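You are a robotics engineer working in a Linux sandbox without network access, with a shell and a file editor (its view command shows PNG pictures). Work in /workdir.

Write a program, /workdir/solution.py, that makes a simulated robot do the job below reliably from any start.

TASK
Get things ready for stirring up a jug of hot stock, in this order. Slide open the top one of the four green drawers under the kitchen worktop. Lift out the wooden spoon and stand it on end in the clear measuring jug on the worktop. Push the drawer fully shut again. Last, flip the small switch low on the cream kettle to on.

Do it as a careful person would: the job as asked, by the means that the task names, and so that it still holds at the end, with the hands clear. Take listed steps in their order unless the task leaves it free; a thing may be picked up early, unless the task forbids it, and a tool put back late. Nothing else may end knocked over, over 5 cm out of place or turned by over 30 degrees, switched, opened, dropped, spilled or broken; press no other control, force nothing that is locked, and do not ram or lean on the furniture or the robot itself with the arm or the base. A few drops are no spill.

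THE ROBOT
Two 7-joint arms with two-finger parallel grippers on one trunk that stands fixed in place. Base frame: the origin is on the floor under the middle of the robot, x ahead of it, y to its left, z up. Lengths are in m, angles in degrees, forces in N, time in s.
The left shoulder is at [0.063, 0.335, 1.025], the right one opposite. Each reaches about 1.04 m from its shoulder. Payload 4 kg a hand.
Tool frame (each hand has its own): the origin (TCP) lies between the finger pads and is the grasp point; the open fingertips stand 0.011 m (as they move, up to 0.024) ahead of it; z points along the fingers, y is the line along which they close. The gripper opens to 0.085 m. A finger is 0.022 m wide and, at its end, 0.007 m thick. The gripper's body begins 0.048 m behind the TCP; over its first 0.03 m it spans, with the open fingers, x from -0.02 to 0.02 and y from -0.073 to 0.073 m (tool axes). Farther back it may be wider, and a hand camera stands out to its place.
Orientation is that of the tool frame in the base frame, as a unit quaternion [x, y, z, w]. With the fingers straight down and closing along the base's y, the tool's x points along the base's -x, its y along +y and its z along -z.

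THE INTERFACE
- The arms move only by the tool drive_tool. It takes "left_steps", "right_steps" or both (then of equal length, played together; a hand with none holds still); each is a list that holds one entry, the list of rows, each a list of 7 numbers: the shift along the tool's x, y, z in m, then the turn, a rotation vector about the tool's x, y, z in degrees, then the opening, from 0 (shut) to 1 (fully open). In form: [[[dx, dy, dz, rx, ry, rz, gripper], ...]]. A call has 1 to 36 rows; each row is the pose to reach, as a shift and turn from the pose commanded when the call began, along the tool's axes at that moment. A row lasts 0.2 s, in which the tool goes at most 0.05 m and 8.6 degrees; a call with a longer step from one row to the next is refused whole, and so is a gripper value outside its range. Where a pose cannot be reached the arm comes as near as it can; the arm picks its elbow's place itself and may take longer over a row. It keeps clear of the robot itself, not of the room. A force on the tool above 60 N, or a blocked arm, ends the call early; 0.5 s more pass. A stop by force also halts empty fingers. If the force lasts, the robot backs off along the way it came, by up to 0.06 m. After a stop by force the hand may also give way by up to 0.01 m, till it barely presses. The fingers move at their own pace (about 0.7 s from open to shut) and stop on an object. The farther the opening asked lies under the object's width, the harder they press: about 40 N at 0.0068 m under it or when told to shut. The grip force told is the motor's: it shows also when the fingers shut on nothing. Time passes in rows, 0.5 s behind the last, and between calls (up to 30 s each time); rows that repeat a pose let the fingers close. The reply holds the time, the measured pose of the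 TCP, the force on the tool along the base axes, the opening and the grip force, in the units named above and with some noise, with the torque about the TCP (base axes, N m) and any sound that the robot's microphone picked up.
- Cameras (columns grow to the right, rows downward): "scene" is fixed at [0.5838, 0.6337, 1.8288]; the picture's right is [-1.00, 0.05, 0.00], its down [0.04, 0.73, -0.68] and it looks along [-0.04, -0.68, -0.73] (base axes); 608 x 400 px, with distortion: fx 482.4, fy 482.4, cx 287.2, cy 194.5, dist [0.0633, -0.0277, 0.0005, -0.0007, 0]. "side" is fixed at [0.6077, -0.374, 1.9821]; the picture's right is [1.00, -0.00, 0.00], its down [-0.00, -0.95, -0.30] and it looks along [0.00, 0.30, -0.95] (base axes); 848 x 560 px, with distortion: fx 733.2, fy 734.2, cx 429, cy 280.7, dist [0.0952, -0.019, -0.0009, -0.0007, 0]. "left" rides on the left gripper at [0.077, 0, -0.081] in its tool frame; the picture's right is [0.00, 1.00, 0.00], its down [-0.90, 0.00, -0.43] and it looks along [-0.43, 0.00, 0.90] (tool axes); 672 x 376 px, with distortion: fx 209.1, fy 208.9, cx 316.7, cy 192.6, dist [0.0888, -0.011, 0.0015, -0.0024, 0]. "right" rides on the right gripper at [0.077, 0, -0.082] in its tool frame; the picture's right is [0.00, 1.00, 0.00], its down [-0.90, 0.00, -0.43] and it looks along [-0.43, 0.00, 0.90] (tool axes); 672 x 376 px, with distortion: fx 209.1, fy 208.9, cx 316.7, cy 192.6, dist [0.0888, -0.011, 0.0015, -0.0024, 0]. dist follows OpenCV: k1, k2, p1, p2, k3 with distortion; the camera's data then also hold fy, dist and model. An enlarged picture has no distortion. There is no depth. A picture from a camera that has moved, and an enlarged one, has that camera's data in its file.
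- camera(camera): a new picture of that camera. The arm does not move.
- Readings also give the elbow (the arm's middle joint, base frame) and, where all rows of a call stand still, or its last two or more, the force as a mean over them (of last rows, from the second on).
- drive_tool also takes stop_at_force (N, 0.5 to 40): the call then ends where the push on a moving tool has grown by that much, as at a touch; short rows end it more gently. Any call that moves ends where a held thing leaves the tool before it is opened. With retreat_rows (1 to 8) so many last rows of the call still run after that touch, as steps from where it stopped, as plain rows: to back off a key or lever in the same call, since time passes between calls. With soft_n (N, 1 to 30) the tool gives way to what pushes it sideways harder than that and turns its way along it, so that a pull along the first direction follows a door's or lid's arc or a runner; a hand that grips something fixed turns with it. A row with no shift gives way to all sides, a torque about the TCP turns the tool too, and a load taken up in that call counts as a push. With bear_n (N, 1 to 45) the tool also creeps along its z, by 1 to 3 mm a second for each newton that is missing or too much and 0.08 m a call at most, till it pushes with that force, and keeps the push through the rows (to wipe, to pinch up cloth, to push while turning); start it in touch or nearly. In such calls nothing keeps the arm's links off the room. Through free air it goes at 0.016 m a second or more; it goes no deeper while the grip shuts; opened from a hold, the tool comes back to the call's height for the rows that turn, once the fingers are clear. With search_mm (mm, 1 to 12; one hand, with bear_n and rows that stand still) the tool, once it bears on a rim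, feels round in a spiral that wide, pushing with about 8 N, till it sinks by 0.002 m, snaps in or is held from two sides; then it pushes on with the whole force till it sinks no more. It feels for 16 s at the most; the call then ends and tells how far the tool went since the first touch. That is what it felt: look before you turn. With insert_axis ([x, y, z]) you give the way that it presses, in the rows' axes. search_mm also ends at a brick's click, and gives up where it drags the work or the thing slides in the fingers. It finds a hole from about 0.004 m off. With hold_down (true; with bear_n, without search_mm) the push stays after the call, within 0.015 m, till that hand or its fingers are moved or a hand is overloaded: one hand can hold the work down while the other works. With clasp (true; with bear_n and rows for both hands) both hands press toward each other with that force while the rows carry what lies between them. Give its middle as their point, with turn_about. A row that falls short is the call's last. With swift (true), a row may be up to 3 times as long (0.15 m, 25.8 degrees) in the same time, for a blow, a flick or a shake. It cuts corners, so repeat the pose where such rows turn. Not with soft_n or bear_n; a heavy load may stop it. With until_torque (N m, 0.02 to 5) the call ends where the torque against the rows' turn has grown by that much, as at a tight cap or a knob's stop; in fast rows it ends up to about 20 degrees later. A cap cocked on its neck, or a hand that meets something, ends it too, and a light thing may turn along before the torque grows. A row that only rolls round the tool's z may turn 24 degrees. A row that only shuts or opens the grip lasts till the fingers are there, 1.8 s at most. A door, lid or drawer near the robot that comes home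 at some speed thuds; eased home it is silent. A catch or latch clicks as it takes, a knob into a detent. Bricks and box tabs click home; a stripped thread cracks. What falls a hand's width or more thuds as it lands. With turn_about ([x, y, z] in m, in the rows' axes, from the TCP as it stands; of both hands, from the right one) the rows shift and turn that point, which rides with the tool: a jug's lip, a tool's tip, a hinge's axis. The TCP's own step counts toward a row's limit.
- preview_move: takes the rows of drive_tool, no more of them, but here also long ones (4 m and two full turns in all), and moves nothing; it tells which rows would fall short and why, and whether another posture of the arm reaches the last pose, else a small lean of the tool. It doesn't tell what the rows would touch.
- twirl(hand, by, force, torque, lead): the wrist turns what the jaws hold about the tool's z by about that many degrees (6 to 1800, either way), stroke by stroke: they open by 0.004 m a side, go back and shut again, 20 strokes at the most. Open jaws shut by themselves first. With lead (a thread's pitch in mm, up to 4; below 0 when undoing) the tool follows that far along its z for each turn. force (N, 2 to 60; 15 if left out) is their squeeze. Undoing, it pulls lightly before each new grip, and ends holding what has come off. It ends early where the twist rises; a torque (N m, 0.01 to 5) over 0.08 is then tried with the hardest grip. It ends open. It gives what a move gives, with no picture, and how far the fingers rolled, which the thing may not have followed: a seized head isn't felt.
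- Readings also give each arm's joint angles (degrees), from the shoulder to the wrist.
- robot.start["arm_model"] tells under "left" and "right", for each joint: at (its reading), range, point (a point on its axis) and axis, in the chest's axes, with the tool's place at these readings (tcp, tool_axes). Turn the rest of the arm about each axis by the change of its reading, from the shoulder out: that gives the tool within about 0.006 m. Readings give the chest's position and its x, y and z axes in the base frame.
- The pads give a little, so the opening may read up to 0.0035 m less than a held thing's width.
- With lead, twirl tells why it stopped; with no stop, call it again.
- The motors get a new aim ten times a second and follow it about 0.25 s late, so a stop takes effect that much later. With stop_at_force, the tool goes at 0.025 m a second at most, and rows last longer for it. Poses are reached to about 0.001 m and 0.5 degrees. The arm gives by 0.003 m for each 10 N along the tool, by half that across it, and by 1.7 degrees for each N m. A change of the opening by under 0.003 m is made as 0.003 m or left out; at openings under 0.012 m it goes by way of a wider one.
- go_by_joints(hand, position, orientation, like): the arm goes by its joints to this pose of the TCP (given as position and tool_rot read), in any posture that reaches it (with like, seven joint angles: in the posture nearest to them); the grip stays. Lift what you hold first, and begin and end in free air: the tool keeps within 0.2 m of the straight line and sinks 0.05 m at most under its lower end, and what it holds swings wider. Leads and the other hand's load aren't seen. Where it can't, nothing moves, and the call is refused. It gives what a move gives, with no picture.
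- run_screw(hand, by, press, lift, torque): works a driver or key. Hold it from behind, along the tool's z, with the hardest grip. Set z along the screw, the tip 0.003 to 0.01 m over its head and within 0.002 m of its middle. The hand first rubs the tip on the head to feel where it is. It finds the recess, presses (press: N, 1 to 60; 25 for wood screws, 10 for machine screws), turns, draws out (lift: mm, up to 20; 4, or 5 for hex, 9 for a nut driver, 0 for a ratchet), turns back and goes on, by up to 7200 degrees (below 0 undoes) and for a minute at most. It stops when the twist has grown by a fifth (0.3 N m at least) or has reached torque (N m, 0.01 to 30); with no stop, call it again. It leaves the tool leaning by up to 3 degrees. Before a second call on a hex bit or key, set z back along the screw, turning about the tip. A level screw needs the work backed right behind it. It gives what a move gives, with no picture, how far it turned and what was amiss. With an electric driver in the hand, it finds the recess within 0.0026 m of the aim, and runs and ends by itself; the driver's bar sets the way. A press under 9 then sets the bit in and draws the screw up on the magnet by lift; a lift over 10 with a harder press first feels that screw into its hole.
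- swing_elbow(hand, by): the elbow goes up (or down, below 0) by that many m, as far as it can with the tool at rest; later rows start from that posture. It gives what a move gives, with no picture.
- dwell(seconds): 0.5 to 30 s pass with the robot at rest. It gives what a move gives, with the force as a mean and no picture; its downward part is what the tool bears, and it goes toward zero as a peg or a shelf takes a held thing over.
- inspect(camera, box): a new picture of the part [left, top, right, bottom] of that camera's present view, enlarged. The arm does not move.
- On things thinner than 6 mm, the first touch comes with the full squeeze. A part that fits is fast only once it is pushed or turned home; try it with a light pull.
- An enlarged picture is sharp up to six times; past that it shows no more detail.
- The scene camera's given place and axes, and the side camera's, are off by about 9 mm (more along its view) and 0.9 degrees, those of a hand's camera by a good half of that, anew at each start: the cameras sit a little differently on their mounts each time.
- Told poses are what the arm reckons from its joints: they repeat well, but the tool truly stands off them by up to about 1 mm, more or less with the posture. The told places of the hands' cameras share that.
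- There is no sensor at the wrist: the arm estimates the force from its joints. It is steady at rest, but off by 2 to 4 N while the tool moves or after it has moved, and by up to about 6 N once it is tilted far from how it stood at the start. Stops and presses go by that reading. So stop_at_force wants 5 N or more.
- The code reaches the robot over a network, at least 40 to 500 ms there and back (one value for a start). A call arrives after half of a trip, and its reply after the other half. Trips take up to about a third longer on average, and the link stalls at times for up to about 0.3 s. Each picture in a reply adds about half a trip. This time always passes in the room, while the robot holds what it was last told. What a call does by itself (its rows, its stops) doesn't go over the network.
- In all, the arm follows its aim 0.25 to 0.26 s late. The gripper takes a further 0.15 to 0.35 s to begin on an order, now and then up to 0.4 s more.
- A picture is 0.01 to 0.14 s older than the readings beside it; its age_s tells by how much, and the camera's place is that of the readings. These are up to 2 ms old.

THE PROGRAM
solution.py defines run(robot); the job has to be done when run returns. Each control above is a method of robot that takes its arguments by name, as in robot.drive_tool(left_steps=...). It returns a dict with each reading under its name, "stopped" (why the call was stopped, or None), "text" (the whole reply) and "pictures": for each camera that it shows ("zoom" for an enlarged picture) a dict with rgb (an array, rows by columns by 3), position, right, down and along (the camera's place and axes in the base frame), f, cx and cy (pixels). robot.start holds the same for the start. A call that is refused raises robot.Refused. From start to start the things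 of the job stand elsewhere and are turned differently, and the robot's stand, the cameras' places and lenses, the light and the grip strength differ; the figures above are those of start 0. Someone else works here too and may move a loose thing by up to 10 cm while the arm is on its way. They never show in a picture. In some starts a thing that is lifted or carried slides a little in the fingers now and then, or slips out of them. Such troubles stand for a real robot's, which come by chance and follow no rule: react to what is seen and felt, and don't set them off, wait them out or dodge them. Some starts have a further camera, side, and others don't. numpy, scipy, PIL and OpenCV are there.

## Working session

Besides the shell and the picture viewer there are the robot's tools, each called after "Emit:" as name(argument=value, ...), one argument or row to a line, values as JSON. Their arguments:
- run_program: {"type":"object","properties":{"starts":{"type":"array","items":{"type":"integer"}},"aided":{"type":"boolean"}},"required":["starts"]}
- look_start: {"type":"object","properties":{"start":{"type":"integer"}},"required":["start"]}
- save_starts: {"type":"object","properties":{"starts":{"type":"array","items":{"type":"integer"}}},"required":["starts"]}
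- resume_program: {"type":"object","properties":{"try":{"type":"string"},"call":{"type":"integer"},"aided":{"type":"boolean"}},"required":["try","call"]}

Start 0 reads:
t: 0.0
left_position: [0.3516, 0.1332, 1.2466]
left_tool_rot: [0.0, 1.0, 0.0, 0.002]
left_contact_force: [0.0, 0.0, 0.0]
left_ft_torque: [0.0, 0.0, 0.0]
left_grip_width: 0.0851
left_grip_force: 0.0
left_joint angles: [28.9, 8.2, -6.5, 60.4, 1.1, 111.2, 145.1]
left_elbow: [0.1139, 0.3059, 1.4409]
right_position: [0.3351, -0.1706, 1.2463]
right_tool_rot: [-0.001, 1.0, 0.0, 0.001]
right_contact_force: [0.0, 0.0, 0.0]
right_ft_torque: [0.0, 0.0, 0.0]
right_grip_width: 0.0851
right_grip_force: 0.0
right_joint angles: [29.6, 3.2, -0.2, 66.1, 0.0, 110.6, 150.3]
right_elbow: [0.083, -0.3231, 1.445]
chest position: [-0.0, 0.0001, 1.0248]
chest axes: [[1.0, 0.0004, 0.0], [-0.0004, 1.0, 0.0], [0.0, 0.0, 1.0]]
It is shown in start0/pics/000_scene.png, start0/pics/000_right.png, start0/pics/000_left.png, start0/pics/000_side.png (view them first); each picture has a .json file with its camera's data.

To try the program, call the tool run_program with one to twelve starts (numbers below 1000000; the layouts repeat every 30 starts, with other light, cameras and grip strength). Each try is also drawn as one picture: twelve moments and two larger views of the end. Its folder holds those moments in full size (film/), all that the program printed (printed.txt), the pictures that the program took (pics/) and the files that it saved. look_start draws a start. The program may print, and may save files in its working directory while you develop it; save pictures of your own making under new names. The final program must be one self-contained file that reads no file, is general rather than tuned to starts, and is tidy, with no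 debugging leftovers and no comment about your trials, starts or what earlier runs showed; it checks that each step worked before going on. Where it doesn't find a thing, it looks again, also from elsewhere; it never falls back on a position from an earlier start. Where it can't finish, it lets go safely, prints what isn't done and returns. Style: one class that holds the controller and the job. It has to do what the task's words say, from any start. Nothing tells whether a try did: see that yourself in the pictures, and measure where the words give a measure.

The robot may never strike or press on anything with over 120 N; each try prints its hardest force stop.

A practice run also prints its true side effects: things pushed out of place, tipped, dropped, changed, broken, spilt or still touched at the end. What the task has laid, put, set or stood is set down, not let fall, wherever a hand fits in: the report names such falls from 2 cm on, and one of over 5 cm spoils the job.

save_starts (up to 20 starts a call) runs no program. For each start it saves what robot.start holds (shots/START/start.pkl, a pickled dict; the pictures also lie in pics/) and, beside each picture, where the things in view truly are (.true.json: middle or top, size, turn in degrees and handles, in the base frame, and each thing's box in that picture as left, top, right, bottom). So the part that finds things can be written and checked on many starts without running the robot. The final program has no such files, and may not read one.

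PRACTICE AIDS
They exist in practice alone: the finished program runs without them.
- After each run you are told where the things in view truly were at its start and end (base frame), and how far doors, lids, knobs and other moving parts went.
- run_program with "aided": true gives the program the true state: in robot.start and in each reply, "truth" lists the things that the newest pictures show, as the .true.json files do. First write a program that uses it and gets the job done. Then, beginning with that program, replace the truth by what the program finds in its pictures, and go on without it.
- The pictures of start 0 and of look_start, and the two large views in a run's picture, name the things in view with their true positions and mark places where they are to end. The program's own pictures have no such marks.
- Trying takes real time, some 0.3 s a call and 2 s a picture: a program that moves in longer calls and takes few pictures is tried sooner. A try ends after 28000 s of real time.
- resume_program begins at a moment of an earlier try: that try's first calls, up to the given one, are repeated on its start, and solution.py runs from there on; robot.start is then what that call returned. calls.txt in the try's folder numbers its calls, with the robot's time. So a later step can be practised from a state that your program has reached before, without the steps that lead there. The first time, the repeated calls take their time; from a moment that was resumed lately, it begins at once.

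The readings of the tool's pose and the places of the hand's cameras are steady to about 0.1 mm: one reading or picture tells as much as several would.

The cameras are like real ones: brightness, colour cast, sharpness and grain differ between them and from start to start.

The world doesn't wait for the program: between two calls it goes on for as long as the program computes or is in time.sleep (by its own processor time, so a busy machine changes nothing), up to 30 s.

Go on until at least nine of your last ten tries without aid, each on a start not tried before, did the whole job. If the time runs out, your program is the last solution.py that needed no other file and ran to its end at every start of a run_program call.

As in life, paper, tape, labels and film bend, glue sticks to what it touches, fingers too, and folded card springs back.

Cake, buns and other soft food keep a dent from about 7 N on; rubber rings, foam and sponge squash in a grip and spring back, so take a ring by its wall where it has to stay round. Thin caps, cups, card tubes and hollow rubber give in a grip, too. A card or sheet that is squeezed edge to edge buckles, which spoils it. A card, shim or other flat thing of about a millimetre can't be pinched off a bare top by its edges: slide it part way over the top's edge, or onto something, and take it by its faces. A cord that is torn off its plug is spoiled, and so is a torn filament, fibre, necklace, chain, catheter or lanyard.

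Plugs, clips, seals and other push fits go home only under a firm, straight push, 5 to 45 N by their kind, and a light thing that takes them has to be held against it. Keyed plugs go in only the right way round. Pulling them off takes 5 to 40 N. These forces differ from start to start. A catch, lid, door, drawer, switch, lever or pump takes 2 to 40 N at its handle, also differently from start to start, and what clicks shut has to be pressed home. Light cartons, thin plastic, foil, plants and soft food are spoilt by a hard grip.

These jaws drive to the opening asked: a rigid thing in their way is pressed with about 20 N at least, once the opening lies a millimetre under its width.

```bash
cd /workdir; ls -laR . | head -50; nproc; free -g; python3 -c "import cv2, numpy, scipy; print(cv2.__version__, numpy.__version__, scipy.__version__)"; pip list 2>/dev/null
```

```text
.:
total 16
drwxr-xr-x  4 agent agent 4096 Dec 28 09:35 .
drwxr-xr-x 22 root  root  4096 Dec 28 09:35 ..
drwxr-xr-x  2 agent agent 4096 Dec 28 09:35 pics
drwxr-xr-x  3 agent agent 4096 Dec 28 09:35 start0

./pics:
total 8
drwxr-xr-x 2 agent agent 4096 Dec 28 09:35 .
drwxr-xr-x 4 agent agent 4096 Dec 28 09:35 ..

./start0:
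total 12
drwxr-xr-x 3 agent agent 4096 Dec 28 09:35 .
drwxr-xr-x 4 agent agent 4096 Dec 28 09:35 ..
drwxr-xr-x 2 agent agent 4096 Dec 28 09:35 pics

./start0/pics:
total 1788
drwxr-xr-x 2 agent agent   4096 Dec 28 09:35 .
drwxr-xr-x 3 agent agent   4096 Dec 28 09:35 ..
-rw-r--r-- 1 agent agent    272 Jan  1  1970 000_left.json
-rw-r--r-- 1 agent agent 385015 Jan  1  1970 000_left.png
-rw-r--r-- 1 agent agent    274 Jan  1  1970 000_right.json
-rw-r--r-- 1 agent agent 343726 Jan  1  1970 000_right.png
-rw-r--r-- 1 agent agent    276 Jan  1  1970 000_scene.json
-rw-r--r-- 1 agent agent 367760 Jan  1  1970 000_scene.png
-rw-r--r-- 1 agent agent    274 Jan  1  1970 000_side.json
-rw-r--r-- 1 agent agent 708388 Jan  1  1970 000_side.png
2
               total        used        free      shared  buff/cache   available
Mem:               3           0           3           0           0           3
Swap:              0           0           0
4.12.0 2.3.5 1.16.1
```

View /workdir/start0/pics/000_scene.png

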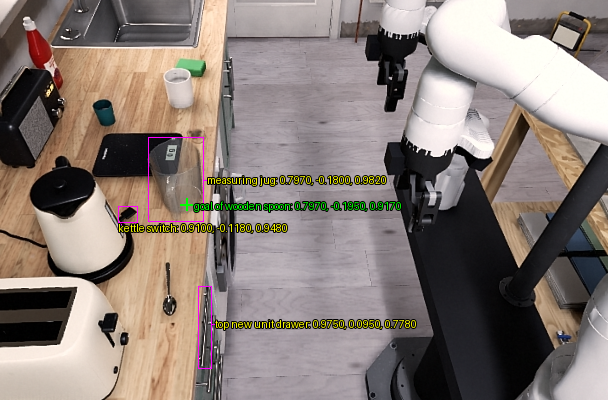

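View /workdir/start0/pics/000_side.png

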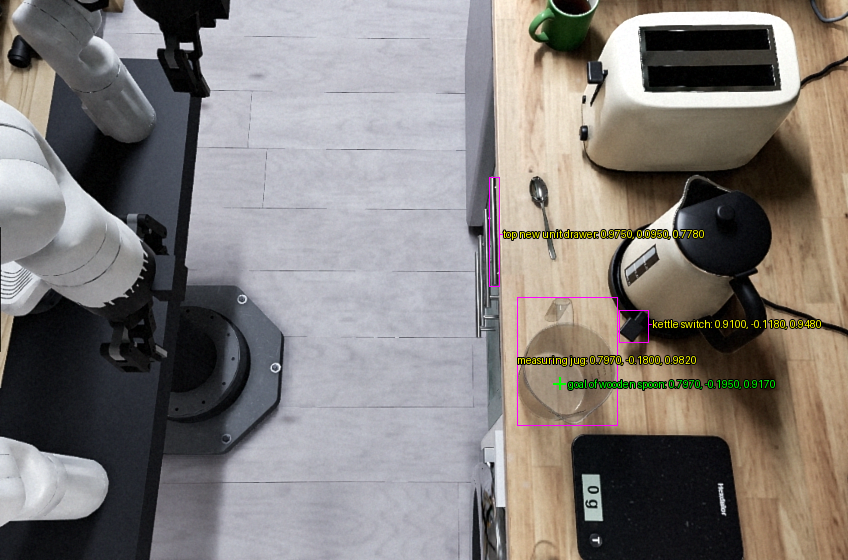

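View /workdir/start0/pics/000_left.png

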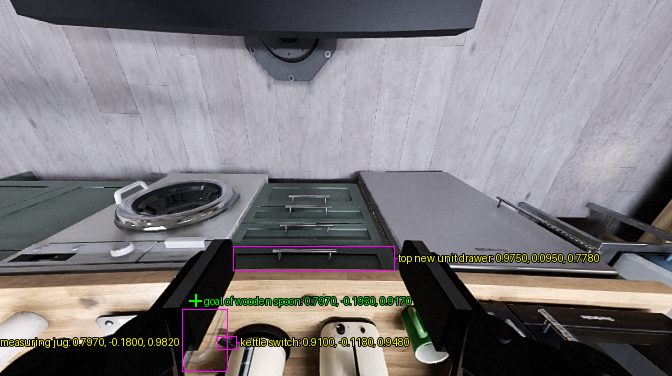

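View /workdir/start0/pics/000_right.png

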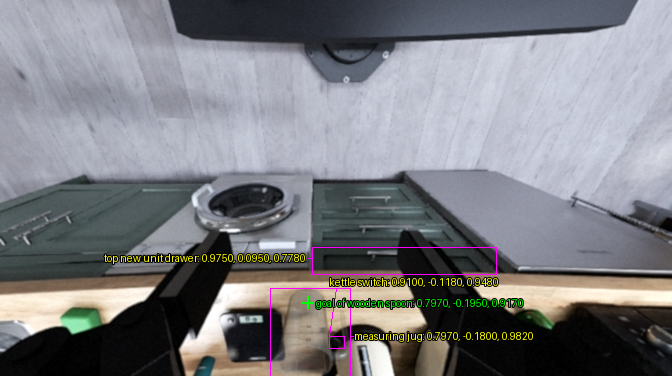

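Emit:
save_starts(
  starts=[0,1,2,3,4,5,6,7,8,9,10,11,12,13,14,15,16,17,18,19],
)

```text
shots/0: start.pkl, pics/000_scene.true.json, pics/000_right.true.json, pics/000_left.true.json, pics/000_side.true.json
shots/1: start.pkl, pics/000_scene.true.json, pics/000_right.true.json, pics/000_left.true.json, pics/000_side.true.json
shots/2: start.pkl, pics/000_scene.true.json, pics/000_right.true.json, pics/000_left.true.json, pics/000_side.true.json
shots/3: start.pkl, pics/000_scene.true.json, pics/000_right.true.json, pics/000_left.true.json, pics/000_side.true.json
shots/4: start.pkl, pics/000_scene.true.json, pics/000_right.true.json, pics/000_left.true.json, pics/000_side.true.json
shots/5: start.pkl, pics/000_scene.true.json, pics/000_right.true.json, pics/000_left.true.json, pics/000_side.true.json
shots/6: start.pkl, pics/000_scene.true.json, pics/000_right.true.json, pics/000_left.true.json, pics/000_side.true.json
shots/7: start.pkl, pics/000_scene.true.json, pics/000_right.true.json, pics/000_left.true.json, pics/000_side.true.json
shots/8: start.pkl, pics/000_scene.true.json, pics/000_right.true.json, pics/000_left.true.json, pics/000_side.true.json
shots/9: start.pkl, pics/000_scene.true.json, pics/000_right.true.json, pics/000_left.true.json, pics/000_side.true.json
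shots/10: start.pkl, pics/000_scene.true.json, pics/000_right.true.json, pics/000_left.true.json, pics/000_side.true.json
shots/11: start.pkl, pics/000_scene.true.json, pics/000_right.true.json, pics/000_left.true.json, pics/000_side.true.json
shots/12: start.pkl, pics/000_scene.true.json, pics/000_right.true.json, pics/000_left.true.json, pics/000_side.true.json
shots/13: start.pkl, pics/000_scene.true.json, pics/000_right.true.json, pics/000_left.true.json, pics/000_side.true.json
shots/14: start.pkl, pics/000_scene.true.json, pics/000_right.true.json, pics/000_left.true.json, pics/000_side.true.json
shots/15: start.pkl, pics/000_scene.true.json, pics/000_right.true.json, pics/000_left.true.json, pics/000_side.true.json
shots/16: start.pkl, pics/000_scene.true.json, pics/000_right.true.json, pics/000_left.true.json, pics/000_side.true.json
shots/17: start.pkl, pics/000_scene.true.json, pics/000_right.true.json, pics/000_left.true.json, pics/000_side.true.json
shots/18: start.pkl, pics/000_scene.true.json, pics/000_right.true.json, pics/000_left.true.json, pics/000_side.true.json
shots/19: start.pkl, pics/000_scene.true.json, pics/000_right.true.json, pics/000_left.true.json, pics/000_side.true.json
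```

```bash
cd /workdir; cat start0/pics/*.json; ls -R shots | head -40; python3 -m pip list 2>/dev/null; python3 --version; python3 -c "import matplotlib" ; python3 -c "import torch"; python3 -c "import sklearn"; which gcc g++
```

```text
{"position": [0.2739, 0.1325, 1.327], "right": [-0.0021, 1.0, 0.0009], "down": [0.9007, 0.0015, 0.4345], "along": [0.4345, 0.0017, -0.9007], "f": 209.1, "cx": 316.7, "cy": 192.6, "fy": 208.9, "dist": [0.0888, -0.011, 0.0015, -0.0024, 0], "model": "radial", "age_s": 0.042}{"position": [0.2583, -0.1714, 1.3276], "right": [-0.0035, 1.0, 0.0019], "down": [0.9016, 0.0023, 0.4326], "along": [0.4325, 0.0033, -0.9016], "f": 209.1, "cx": 316.7, "cy": 192.6, "fy": 208.9, "dist": [0.0888, -0.011, 0.0015, -0.0024, 0], "model": "radial", "age_s": 0.016}{"position": [0.5838, 0.6337, 1.8288], "right": [-0.9987, 0.0513, 0.0], "down": [0.0375, 0.7297, -0.6827], "along": [-0.035, -0.6818, -0.7307], "f": 482.4, "cx": 287.2, "cy": 194.5, "fy": 482.4, "dist": [0.0633, -0.0277, 0.0005, -0.0007, 0], "model": "radial", "age_s": 0.057}{"position": [0.6077, -0.374, 1.9821], "right": [1.0, -0.0002, 0.0], "down": [-0.0002, -0.9539, -0.3001], "along": [0.0001, 0.3001, -0.9539], "f": 733.2, "cx": 429.0, "cy": 280.7, "fy": 734.2, "dist": [0.0952, -0.019, -0.0009, -0.0007, 0], "model": "radial", "age_s": 0.086}shots:
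0
1
10
11
12
13
14
15
16
17
18
19
2
3
4
5
6
7
8
9

shots/0:
pics
start.pkl

shots/0/pics:
000_left.json
000_left.png
000_left.true.json
000_right.json
000_right.png
000_right.true.json
000_scene.json
000_scene.png
000_scene.true.json
000_side.json
000_side.png
000_side.true.json

Python 3.13.15Traceback (most recent call last):
  File "<string>", line 1, in <module>
    import matplotlib
ModuleNotFoundError: No module named 'matplotlib'
Traceback (most recent call last):
  File "<string>", line 1, in <module>
    import torch
ModuleNotFoundError: No module named 'torch'
Traceback (most recent call last):
  File "<string>", line 1, in <module>
    import sklearn
ModuleNotFoundError: No module named 'sklearn'
which: no gcc in (/usr/local/sbin:/usr/local/bin:/usr/sbin:/usr/bin:/sbin:/bin)
which: no g++ in (/usr/local/sbin:/usr/local/bin:/usr/sbin:/usr/bin:/sbin:/bin)
```

Emit:
save_starts(
  starts=[20,21,22,23,24,25,26,27,28,29,30,31,32,33,34,35,36,37,38,39],
)

```text
shots/20: start.pkl, pics/000_scene.true.json, pics/000_right.true.json, pics/000_left.true.json, pics/000_side.true.json
shots/21: start.pkl, pics/000_scene.true.json, pics/000_right.true.json, pics/000_left.true.json, pics/000_side.true.json
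shots/22: start.pkl, pics/000_scene.true.json, pics/000_right.true.json, pics/000_left.true.json, pics/000_side.true.json
shots/23: start.pkl, pics/000_scene.true.json, pics/000_right.true.json, pics/000_left.true.json, pics/000_side.true.json
shots/24: start.pkl, pics/000_scene.true.json, pics/000_right.true.json, pics/000_left.true.json, pics/000_side.true.json
shots/25: start.pkl, pics/000_scene.true.json, pics/000_right.true.json, pics/000_left.true.json, pics/000_side.true.json
shots/26: start.pkl, pics/000_scene.true.json, pics/000_right.true.json, pics/000_left.true.json, pics/000_side.true.json
shots/27: start.pkl, pics/000_scene.true.json, pics/000_right.true.json, pics/000_left.true.json, pics/000_side.true.json
shots/28: start.pkl, pics/000_scene.true.json, pics/000_right.true.json, pics/000_left.true.json, pics/000_side.true.json
shots/29: start.pkl, pics/000_scene.true.json, pics/000_right.true.json, pics/000_left.true.json, pics/000_side.true.json
shots/30: start.pkl, pics/000_scene.true.json, pics/000_right.true.json, pics/000_left.true.json, pics/000_side.true.json
shots/31: start.pkl, pics/000_scene.true.json, pics/000_right.true.json, pics/000_left.true.json, pics/000_side.true.json
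shots/32: start.pkl, pics/000_scene.true.json, pics/000_right.true.json, pics/000_left.true.json, pics/000_side.true.json
shots/33: start.pkl, pics/000_scene.true.json, pics/000_right.true.json, pics/000_left.true.json, pics/000_side.true.json
shots/34: start.pkl, pics/000_scene.true.json, pics/000_right.true.json, pics/000_left.true.json, pics/000_side.true.json
shots/35: start.pkl, pics/000_scene.true.json, pics/000_right.true.json, pics/000_left.true.json, pics/000_side.true.json
shots/36: start.pkl, pics/000_scene.true.json, pics/000_right.true.json, pics/000_left.true.json, pics/000_side.true.json
shots/37: start.pkl, pics/000_scene.true.json, pics/000_right.true.json, pics/000_left.true.json, pics/000_side.true.json
shots/38: start.pkl, pics/000_scene.true.json, pics/000_right.true.json, pics/000_left.true.json, pics/000_side.true.json
shots/39: start.pkl, pics/000_scene.true.json, pics/000_right.true.json, pics/000_left.true.json, pics/000_side.true.json
```

```bash
cd /workdir; cat shots/0/pics/*.true.json; python3 -c "
import pickle
s=pickle.load(open('shots/0/start.pkl','rb'))
for k,v in s.items():
    if k=='pictures':
        for c,p in v.items(): print(c,{a:(b if a!='rgb' else b.shape) for a,b in p.items()})
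    else: print(k,repr(v))
"
```

```text
{"time_s": 0.0, "things": [{"name": "top new unit drawer", "centre": [0.975, 0.095, 0.778], "handles": [[0.73, 0.095, 0.796]], "moves": "slides", "axis": [-1.0, 0.0, 0.0], "now": 0.0, "shut_open": [0.0, 0.475], "box": [233, 246, 394, 270]}, {"name": "measuring jug", "centre": [0.797, -0.18, 0.982], "size": [0.173, 0.12, 0.145], "yaw": 90.0, "tilt": 0, "foot_top_z": [0.91, 1.055], "handles": [[0.797, -0.1, 0.99]], "box": [182, 309, 227, 371]}, {"name": "kettle switch", "centre": [0.91, -0.118, 0.948], "handles": [[0.907, -0.122, 0.952]], "moves": "turns", "axis": [0.77, -0.64, 0.0], "pivot": [0.935, -0.088, 0.948], "now": 0.0, "shut_open": [0.0, 14.0], "box": [217, 336, 236, 349]}]}{"time_s": 0.0, "things": [{"name": "top new unit drawer", "centre": [0.975, 0.095, 0.778], "handles": [[0.73, 0.095, 0.796]], "moves": "slides", "axis": [-1.0, 0.0, 0.0], "now": 0.0, "shut_open": [0.0, 0.475], "box": [312, 247, 496, 274]}, {"name": "measuring jug", "centre": [0.797, -0.18, 0.982], "size": [0.173, 0.12, 0.145], "yaw": 90.0, "tilt": 0, "foot_top_z": [0.91, 1.055], "handles": [[0.797, -0.1, 0.99]], "box": [270, 288, 350, 381]}, {"name": "kettle switch", "centre": [0.91, -0.118, 0.948], "handles": [[0.907, -0.122, 0.952]], "moves": "turns", "axis": [0.77, -0.64, 0.0], "pivot": [0.935, -0.088, 0.948], "now": 0.0, "shut_open": [0.0, 14.0], "box": [329, 336, 344, 348]}]}{"time_s": 0.0, "things": [{"name": "top new unit drawer", "centre": [0.975, 0.095, 0.778], "handles": [[0.73, 0.095, 0.796]], "moves": "slides", "axis": [-1.0, 0.0, 0.0], "now": 0.0, "shut_open": [0.0, 0.475], "box": [198, 286, 211, 368]}, {"name": "measuring jug", "centre": [0.797, -0.18, 0.982], "size": [0.173, 0.12, 0.145], "yaw": 90.0, "tilt": 0, "foot_top_z": [0.91, 1.055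], "handles": [[0.797, -0.1, 0.99]], "box": [148, 137, 203, 221]}, {"name": "kettle switch", "centre": [0.91, -0.118, 0.948], "handles": [[0.907, -0.122, 0.952]], "moves": "turns", "axis": [0.77, -0.64, 0.0], "pivot": [0.935, -0.088, 0.948], "now": 0.0, "shut_open": [0.0, 14.0], "box": [118, 206, 137, 222]}]}{"time_s": 0.0, "things": [{"name": "top new unit drawer", "centre": [0.975, 0.095, 0.778], "handles": [[0.73, 0.095, 0.796]], "moves": "slides", "axis": [-1.0, 0.0, 0.0], "now": 0.0, "shut_open": [0.0, 0.475], "box": [489, 177, 499, 286]}, {"name": "measuring jug", "centre": [0.797, -0.18, 0.982], "size": [0.173, 0.12, 0.145], "yaw": 90.0, "tilt": 0, "foot_top_z": [0.91, 1.055], "handles": [[0.797, -0.1, 0.99]], "box": [517, 297, 617, 425]}, {"name": "kettle switch", "centre": [0.91, -0.118, 0.948], "handles": [[0.907, -0.122, 0.952]], "moves": "turns", "axis": [0.77, -0.64, 0.0], "pivot": [0.935, -0.088, 0.948], "now": 0.0, "shut_open": [0.0, 14.0], "box": [619, 310, 648, 342]}]}stopped None
text 't: 0.0\nleft_position: [0.3516, 0.1332, 1.2466]\nleft_tool_rot: [0.0, 1.0, 0.0, 0.002]\nleft_contact_force: [0.0, 0.0, 0.0]\nleft_ft_torque: [0.0, 0.0, 0.0]\nleft_grip_width: 0.0851\nleft_grip_force: 0.0\nleft_joint angles: [28.9, 8.2, -6.5, 60.4, 1.1, 111.2, 145.1]\nleft_elbow: [0.1139, 0.3059, 1.4409]\nright_position: [0.3351, -0.1706, 1.2463]\nright_tool_rot: [-0.001, 1.0, 0.0, 0.001]\nright_contact_force: [0.0, 0.0, 0.0]\nright_ft_torque: [0.0, 0.0, 0.0]\nright_grip_width: 0.0851\nright_grip_force: 0.0\nright_joint angles: [29.6, 3.2, -0.2, 66.1, 0.0, 110.6, 150.3]\nright_elbow: [0.083, -0.3231, 1.445]\nchest position: [-0.0, 0.0001, 1.0248]\nchest axes: [[1.0, 0.0004, 0.0], [-0.0004, 1.0, 0.0], [0.0, 0.0, 1.0]]'
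t 0.0
left_position [0.3516, 0.1332, 1.2466]
left_tool_rot [0.0, 1.0, 0.0, 0.002]
left_contact_force [0.0, 0.0, 0.0]
left_ft_torque [0.0, 0.0, 0.0]
left_grip_width 0.0851
left_grip_force 0.0
left_joint angles [28.9, 8.2, -6.5, 60.4, 1.1, 111.2, 145.1]
left_elbow [0.1139, 0.3059, 1.4409]
right_position [0.3351, -0.1706, 1.2463]
right_tool_rot [-0.001, 1.0, 0.0, 0.001]
right_contact_force [0.0, 0.0, 0.0]
right_ft_torque [0.0, 0.0, 0.0]
right_grip_width 0.0851
right_grip_force 0.0
right_joint angles [29.6, 3.2, -0.2, 66.1, 0.0, 110.6, 150.3]
right_elbow [0.083, -0.3231, 1.445]
chest position [-0.0, 0.0001, 1.0248]
chest axes [[1.0, 0.0004, 0.0], [-0.0004, 1.0, 0.0], [0.0, 0.0, 1.0]]
scene {'position': array([0.5838, 0.6337, 1.8288]), 'right': array([-0.9987,  0.0513,  0.    ]), 'down': array([ 0.0375,  0.7297, -0.6827]), 'along': array([-0.035 , -0.6818, -0.7307]), 'f': 482.4, 'cx': 287.2, 'cy': 194.5, 'fy': 482.4, 'dist': array([ 0.0633, -0.0277,  0.0005, -0.0007,  0.    ]), 'model': 'radial', 'age_s': 0.057, 'rgb': (400, 608, 3)}
right {'position': array([ 0.2583, -0.1714,  1.3276]), 'right': array([-0.0035,  1.    ,  0.0019]), 'down': array([0.9016, 0.0023, 0.4326]), 'along': array([ 0.4325,  0.0033, -0.9016]), 'f': 209.1, 'cx': 316.7, 'cy': 192.6, 'fy': 208.9, 'dist': array([ 0.0888, -0.011 ,  0.0015, -0.0024,  0.    ]), 'model': 'radial', 'age_s': 0.016, 'rgb': (376, 672, 3)}
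left {'position': array([0.2739, 0.1325, 1.327 ]), 'right': array([-2.1e-03,  1.0e+00,  9.0e-04]), 'down': array([0.9007, 0.0015, 0.4345]), 'along': array([ 0.4345,  0.0017, -0.9007]), 'f': 209.1, 'cx': 316.7, 'cy': 192.6, 'fy': 208.9, 'dist': array([ 0.0888, -0.011 ,  0.0015, -0.0024,  0.    ]), 'model': 'radial', 'age_s': 0.042, 'rgb': (376, 672, 3)}
side {'position': array([ 0.6077, -0.374 ,  1.9821]), 'right': array([ 1.e+00, -2.e-04,  0.e+00]), 'down': array([-2.000e-04, -9.539e-01, -3.001e-01]), 'along': array([ 1.000e-04,  3.001e-01, -9.539e-01]), 'f': 733.2, 'cx': 429.0, 'cy': 280.7, 'fy': 734.2, 'dist': array([ 0.0952, -0.019 , -0.0009, -0.0007,  0.    ]), 'model': 'radial', 'age_s': 0.086, 'rgb': (560, 848, 3)}
arm_model {'left': {'at': [28.87, 8.21, -6.48, 60.44, 1.11, 111.25, 145.12], 'range': [[-175.0, 175.0], [-126.0, 126.0], [-175.0, 175.0], [2.0, 145.0], [-175.0, 175.0], [-117.0, 117.0], [-175.0, 175.0]], 'point': [[0.06, 0.33, -0.1284], [0.0626, 0.3347, 0.0], [0.092, 0.3258, 0.2082], [0.1146, 0.3061, 0.4166], [0.27, 0.1898, 0.4927], [0.3508, 0.1332, 0.5314], [0.3512, 0.133, 0.3639]], 'axis': [[0.0, 0.0, -1.0], [0.4828, 0.8757, 0.0], [0.125, -0.0689, 0.9898], [0.5776, 0.8162, -0.0161], [0.7634, -0.533, 0.3649], [0.5719, 0.8203, 0.0019], [0.0033, 0.0, -1.0]], 'slides': [False, False, False, False, False, False, False], 'tcp': [0.3517, 0.133, 0.2219], 'tool_axes': [[-1.0, 0.0001, -0.0033], [0.0001, 1.0, 0.0], [0.0033, 0.0, -1.0]]}, 'right': {'at': [29.59, 3.18, -0.21, 66.14, 0.0, 110.6, 150.26], 'range': [[-175.0, 175.0], [-126.0, 126.0], [-175.0, 175.0], [2.0, 145.0], [-175.0, 175.0], [-117.0, 117.0], [-175.0, 175.0]], 'point': [[0.06, -0.33, -0.1284], [0.0627, -0.3347, 0.0], [0.076, -0.3345, 0.2101], [0.0829, -0.3232, 0.4201], [0.249, -0.2207, 0.4937], [0.3349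, -0.1713, 0.5311], [0.335, -0.171, 0.3637]], 'axis': [[0.0, 0.0, 1.0], [-0.4938, 0.8696, 0.0], [-0.0483, -0.0274, -0.9985], [-0.497, 0.8677, 0.0002], [-0.8119, -0.4649, -0.3531], [-0.497, 0.8677, 0.0002], [-0.001, -0.0008, 1.0]], 'slides': [False, False, False, False, False, False, False], 'tcp': [0.3351, -0.1709, 0.2216], 'tool_axes': [[-1.0, -0.001, -0.001], [-0.001, 1.0, 0.0008], [0.001, 0.0008, -1.0]]}}
```

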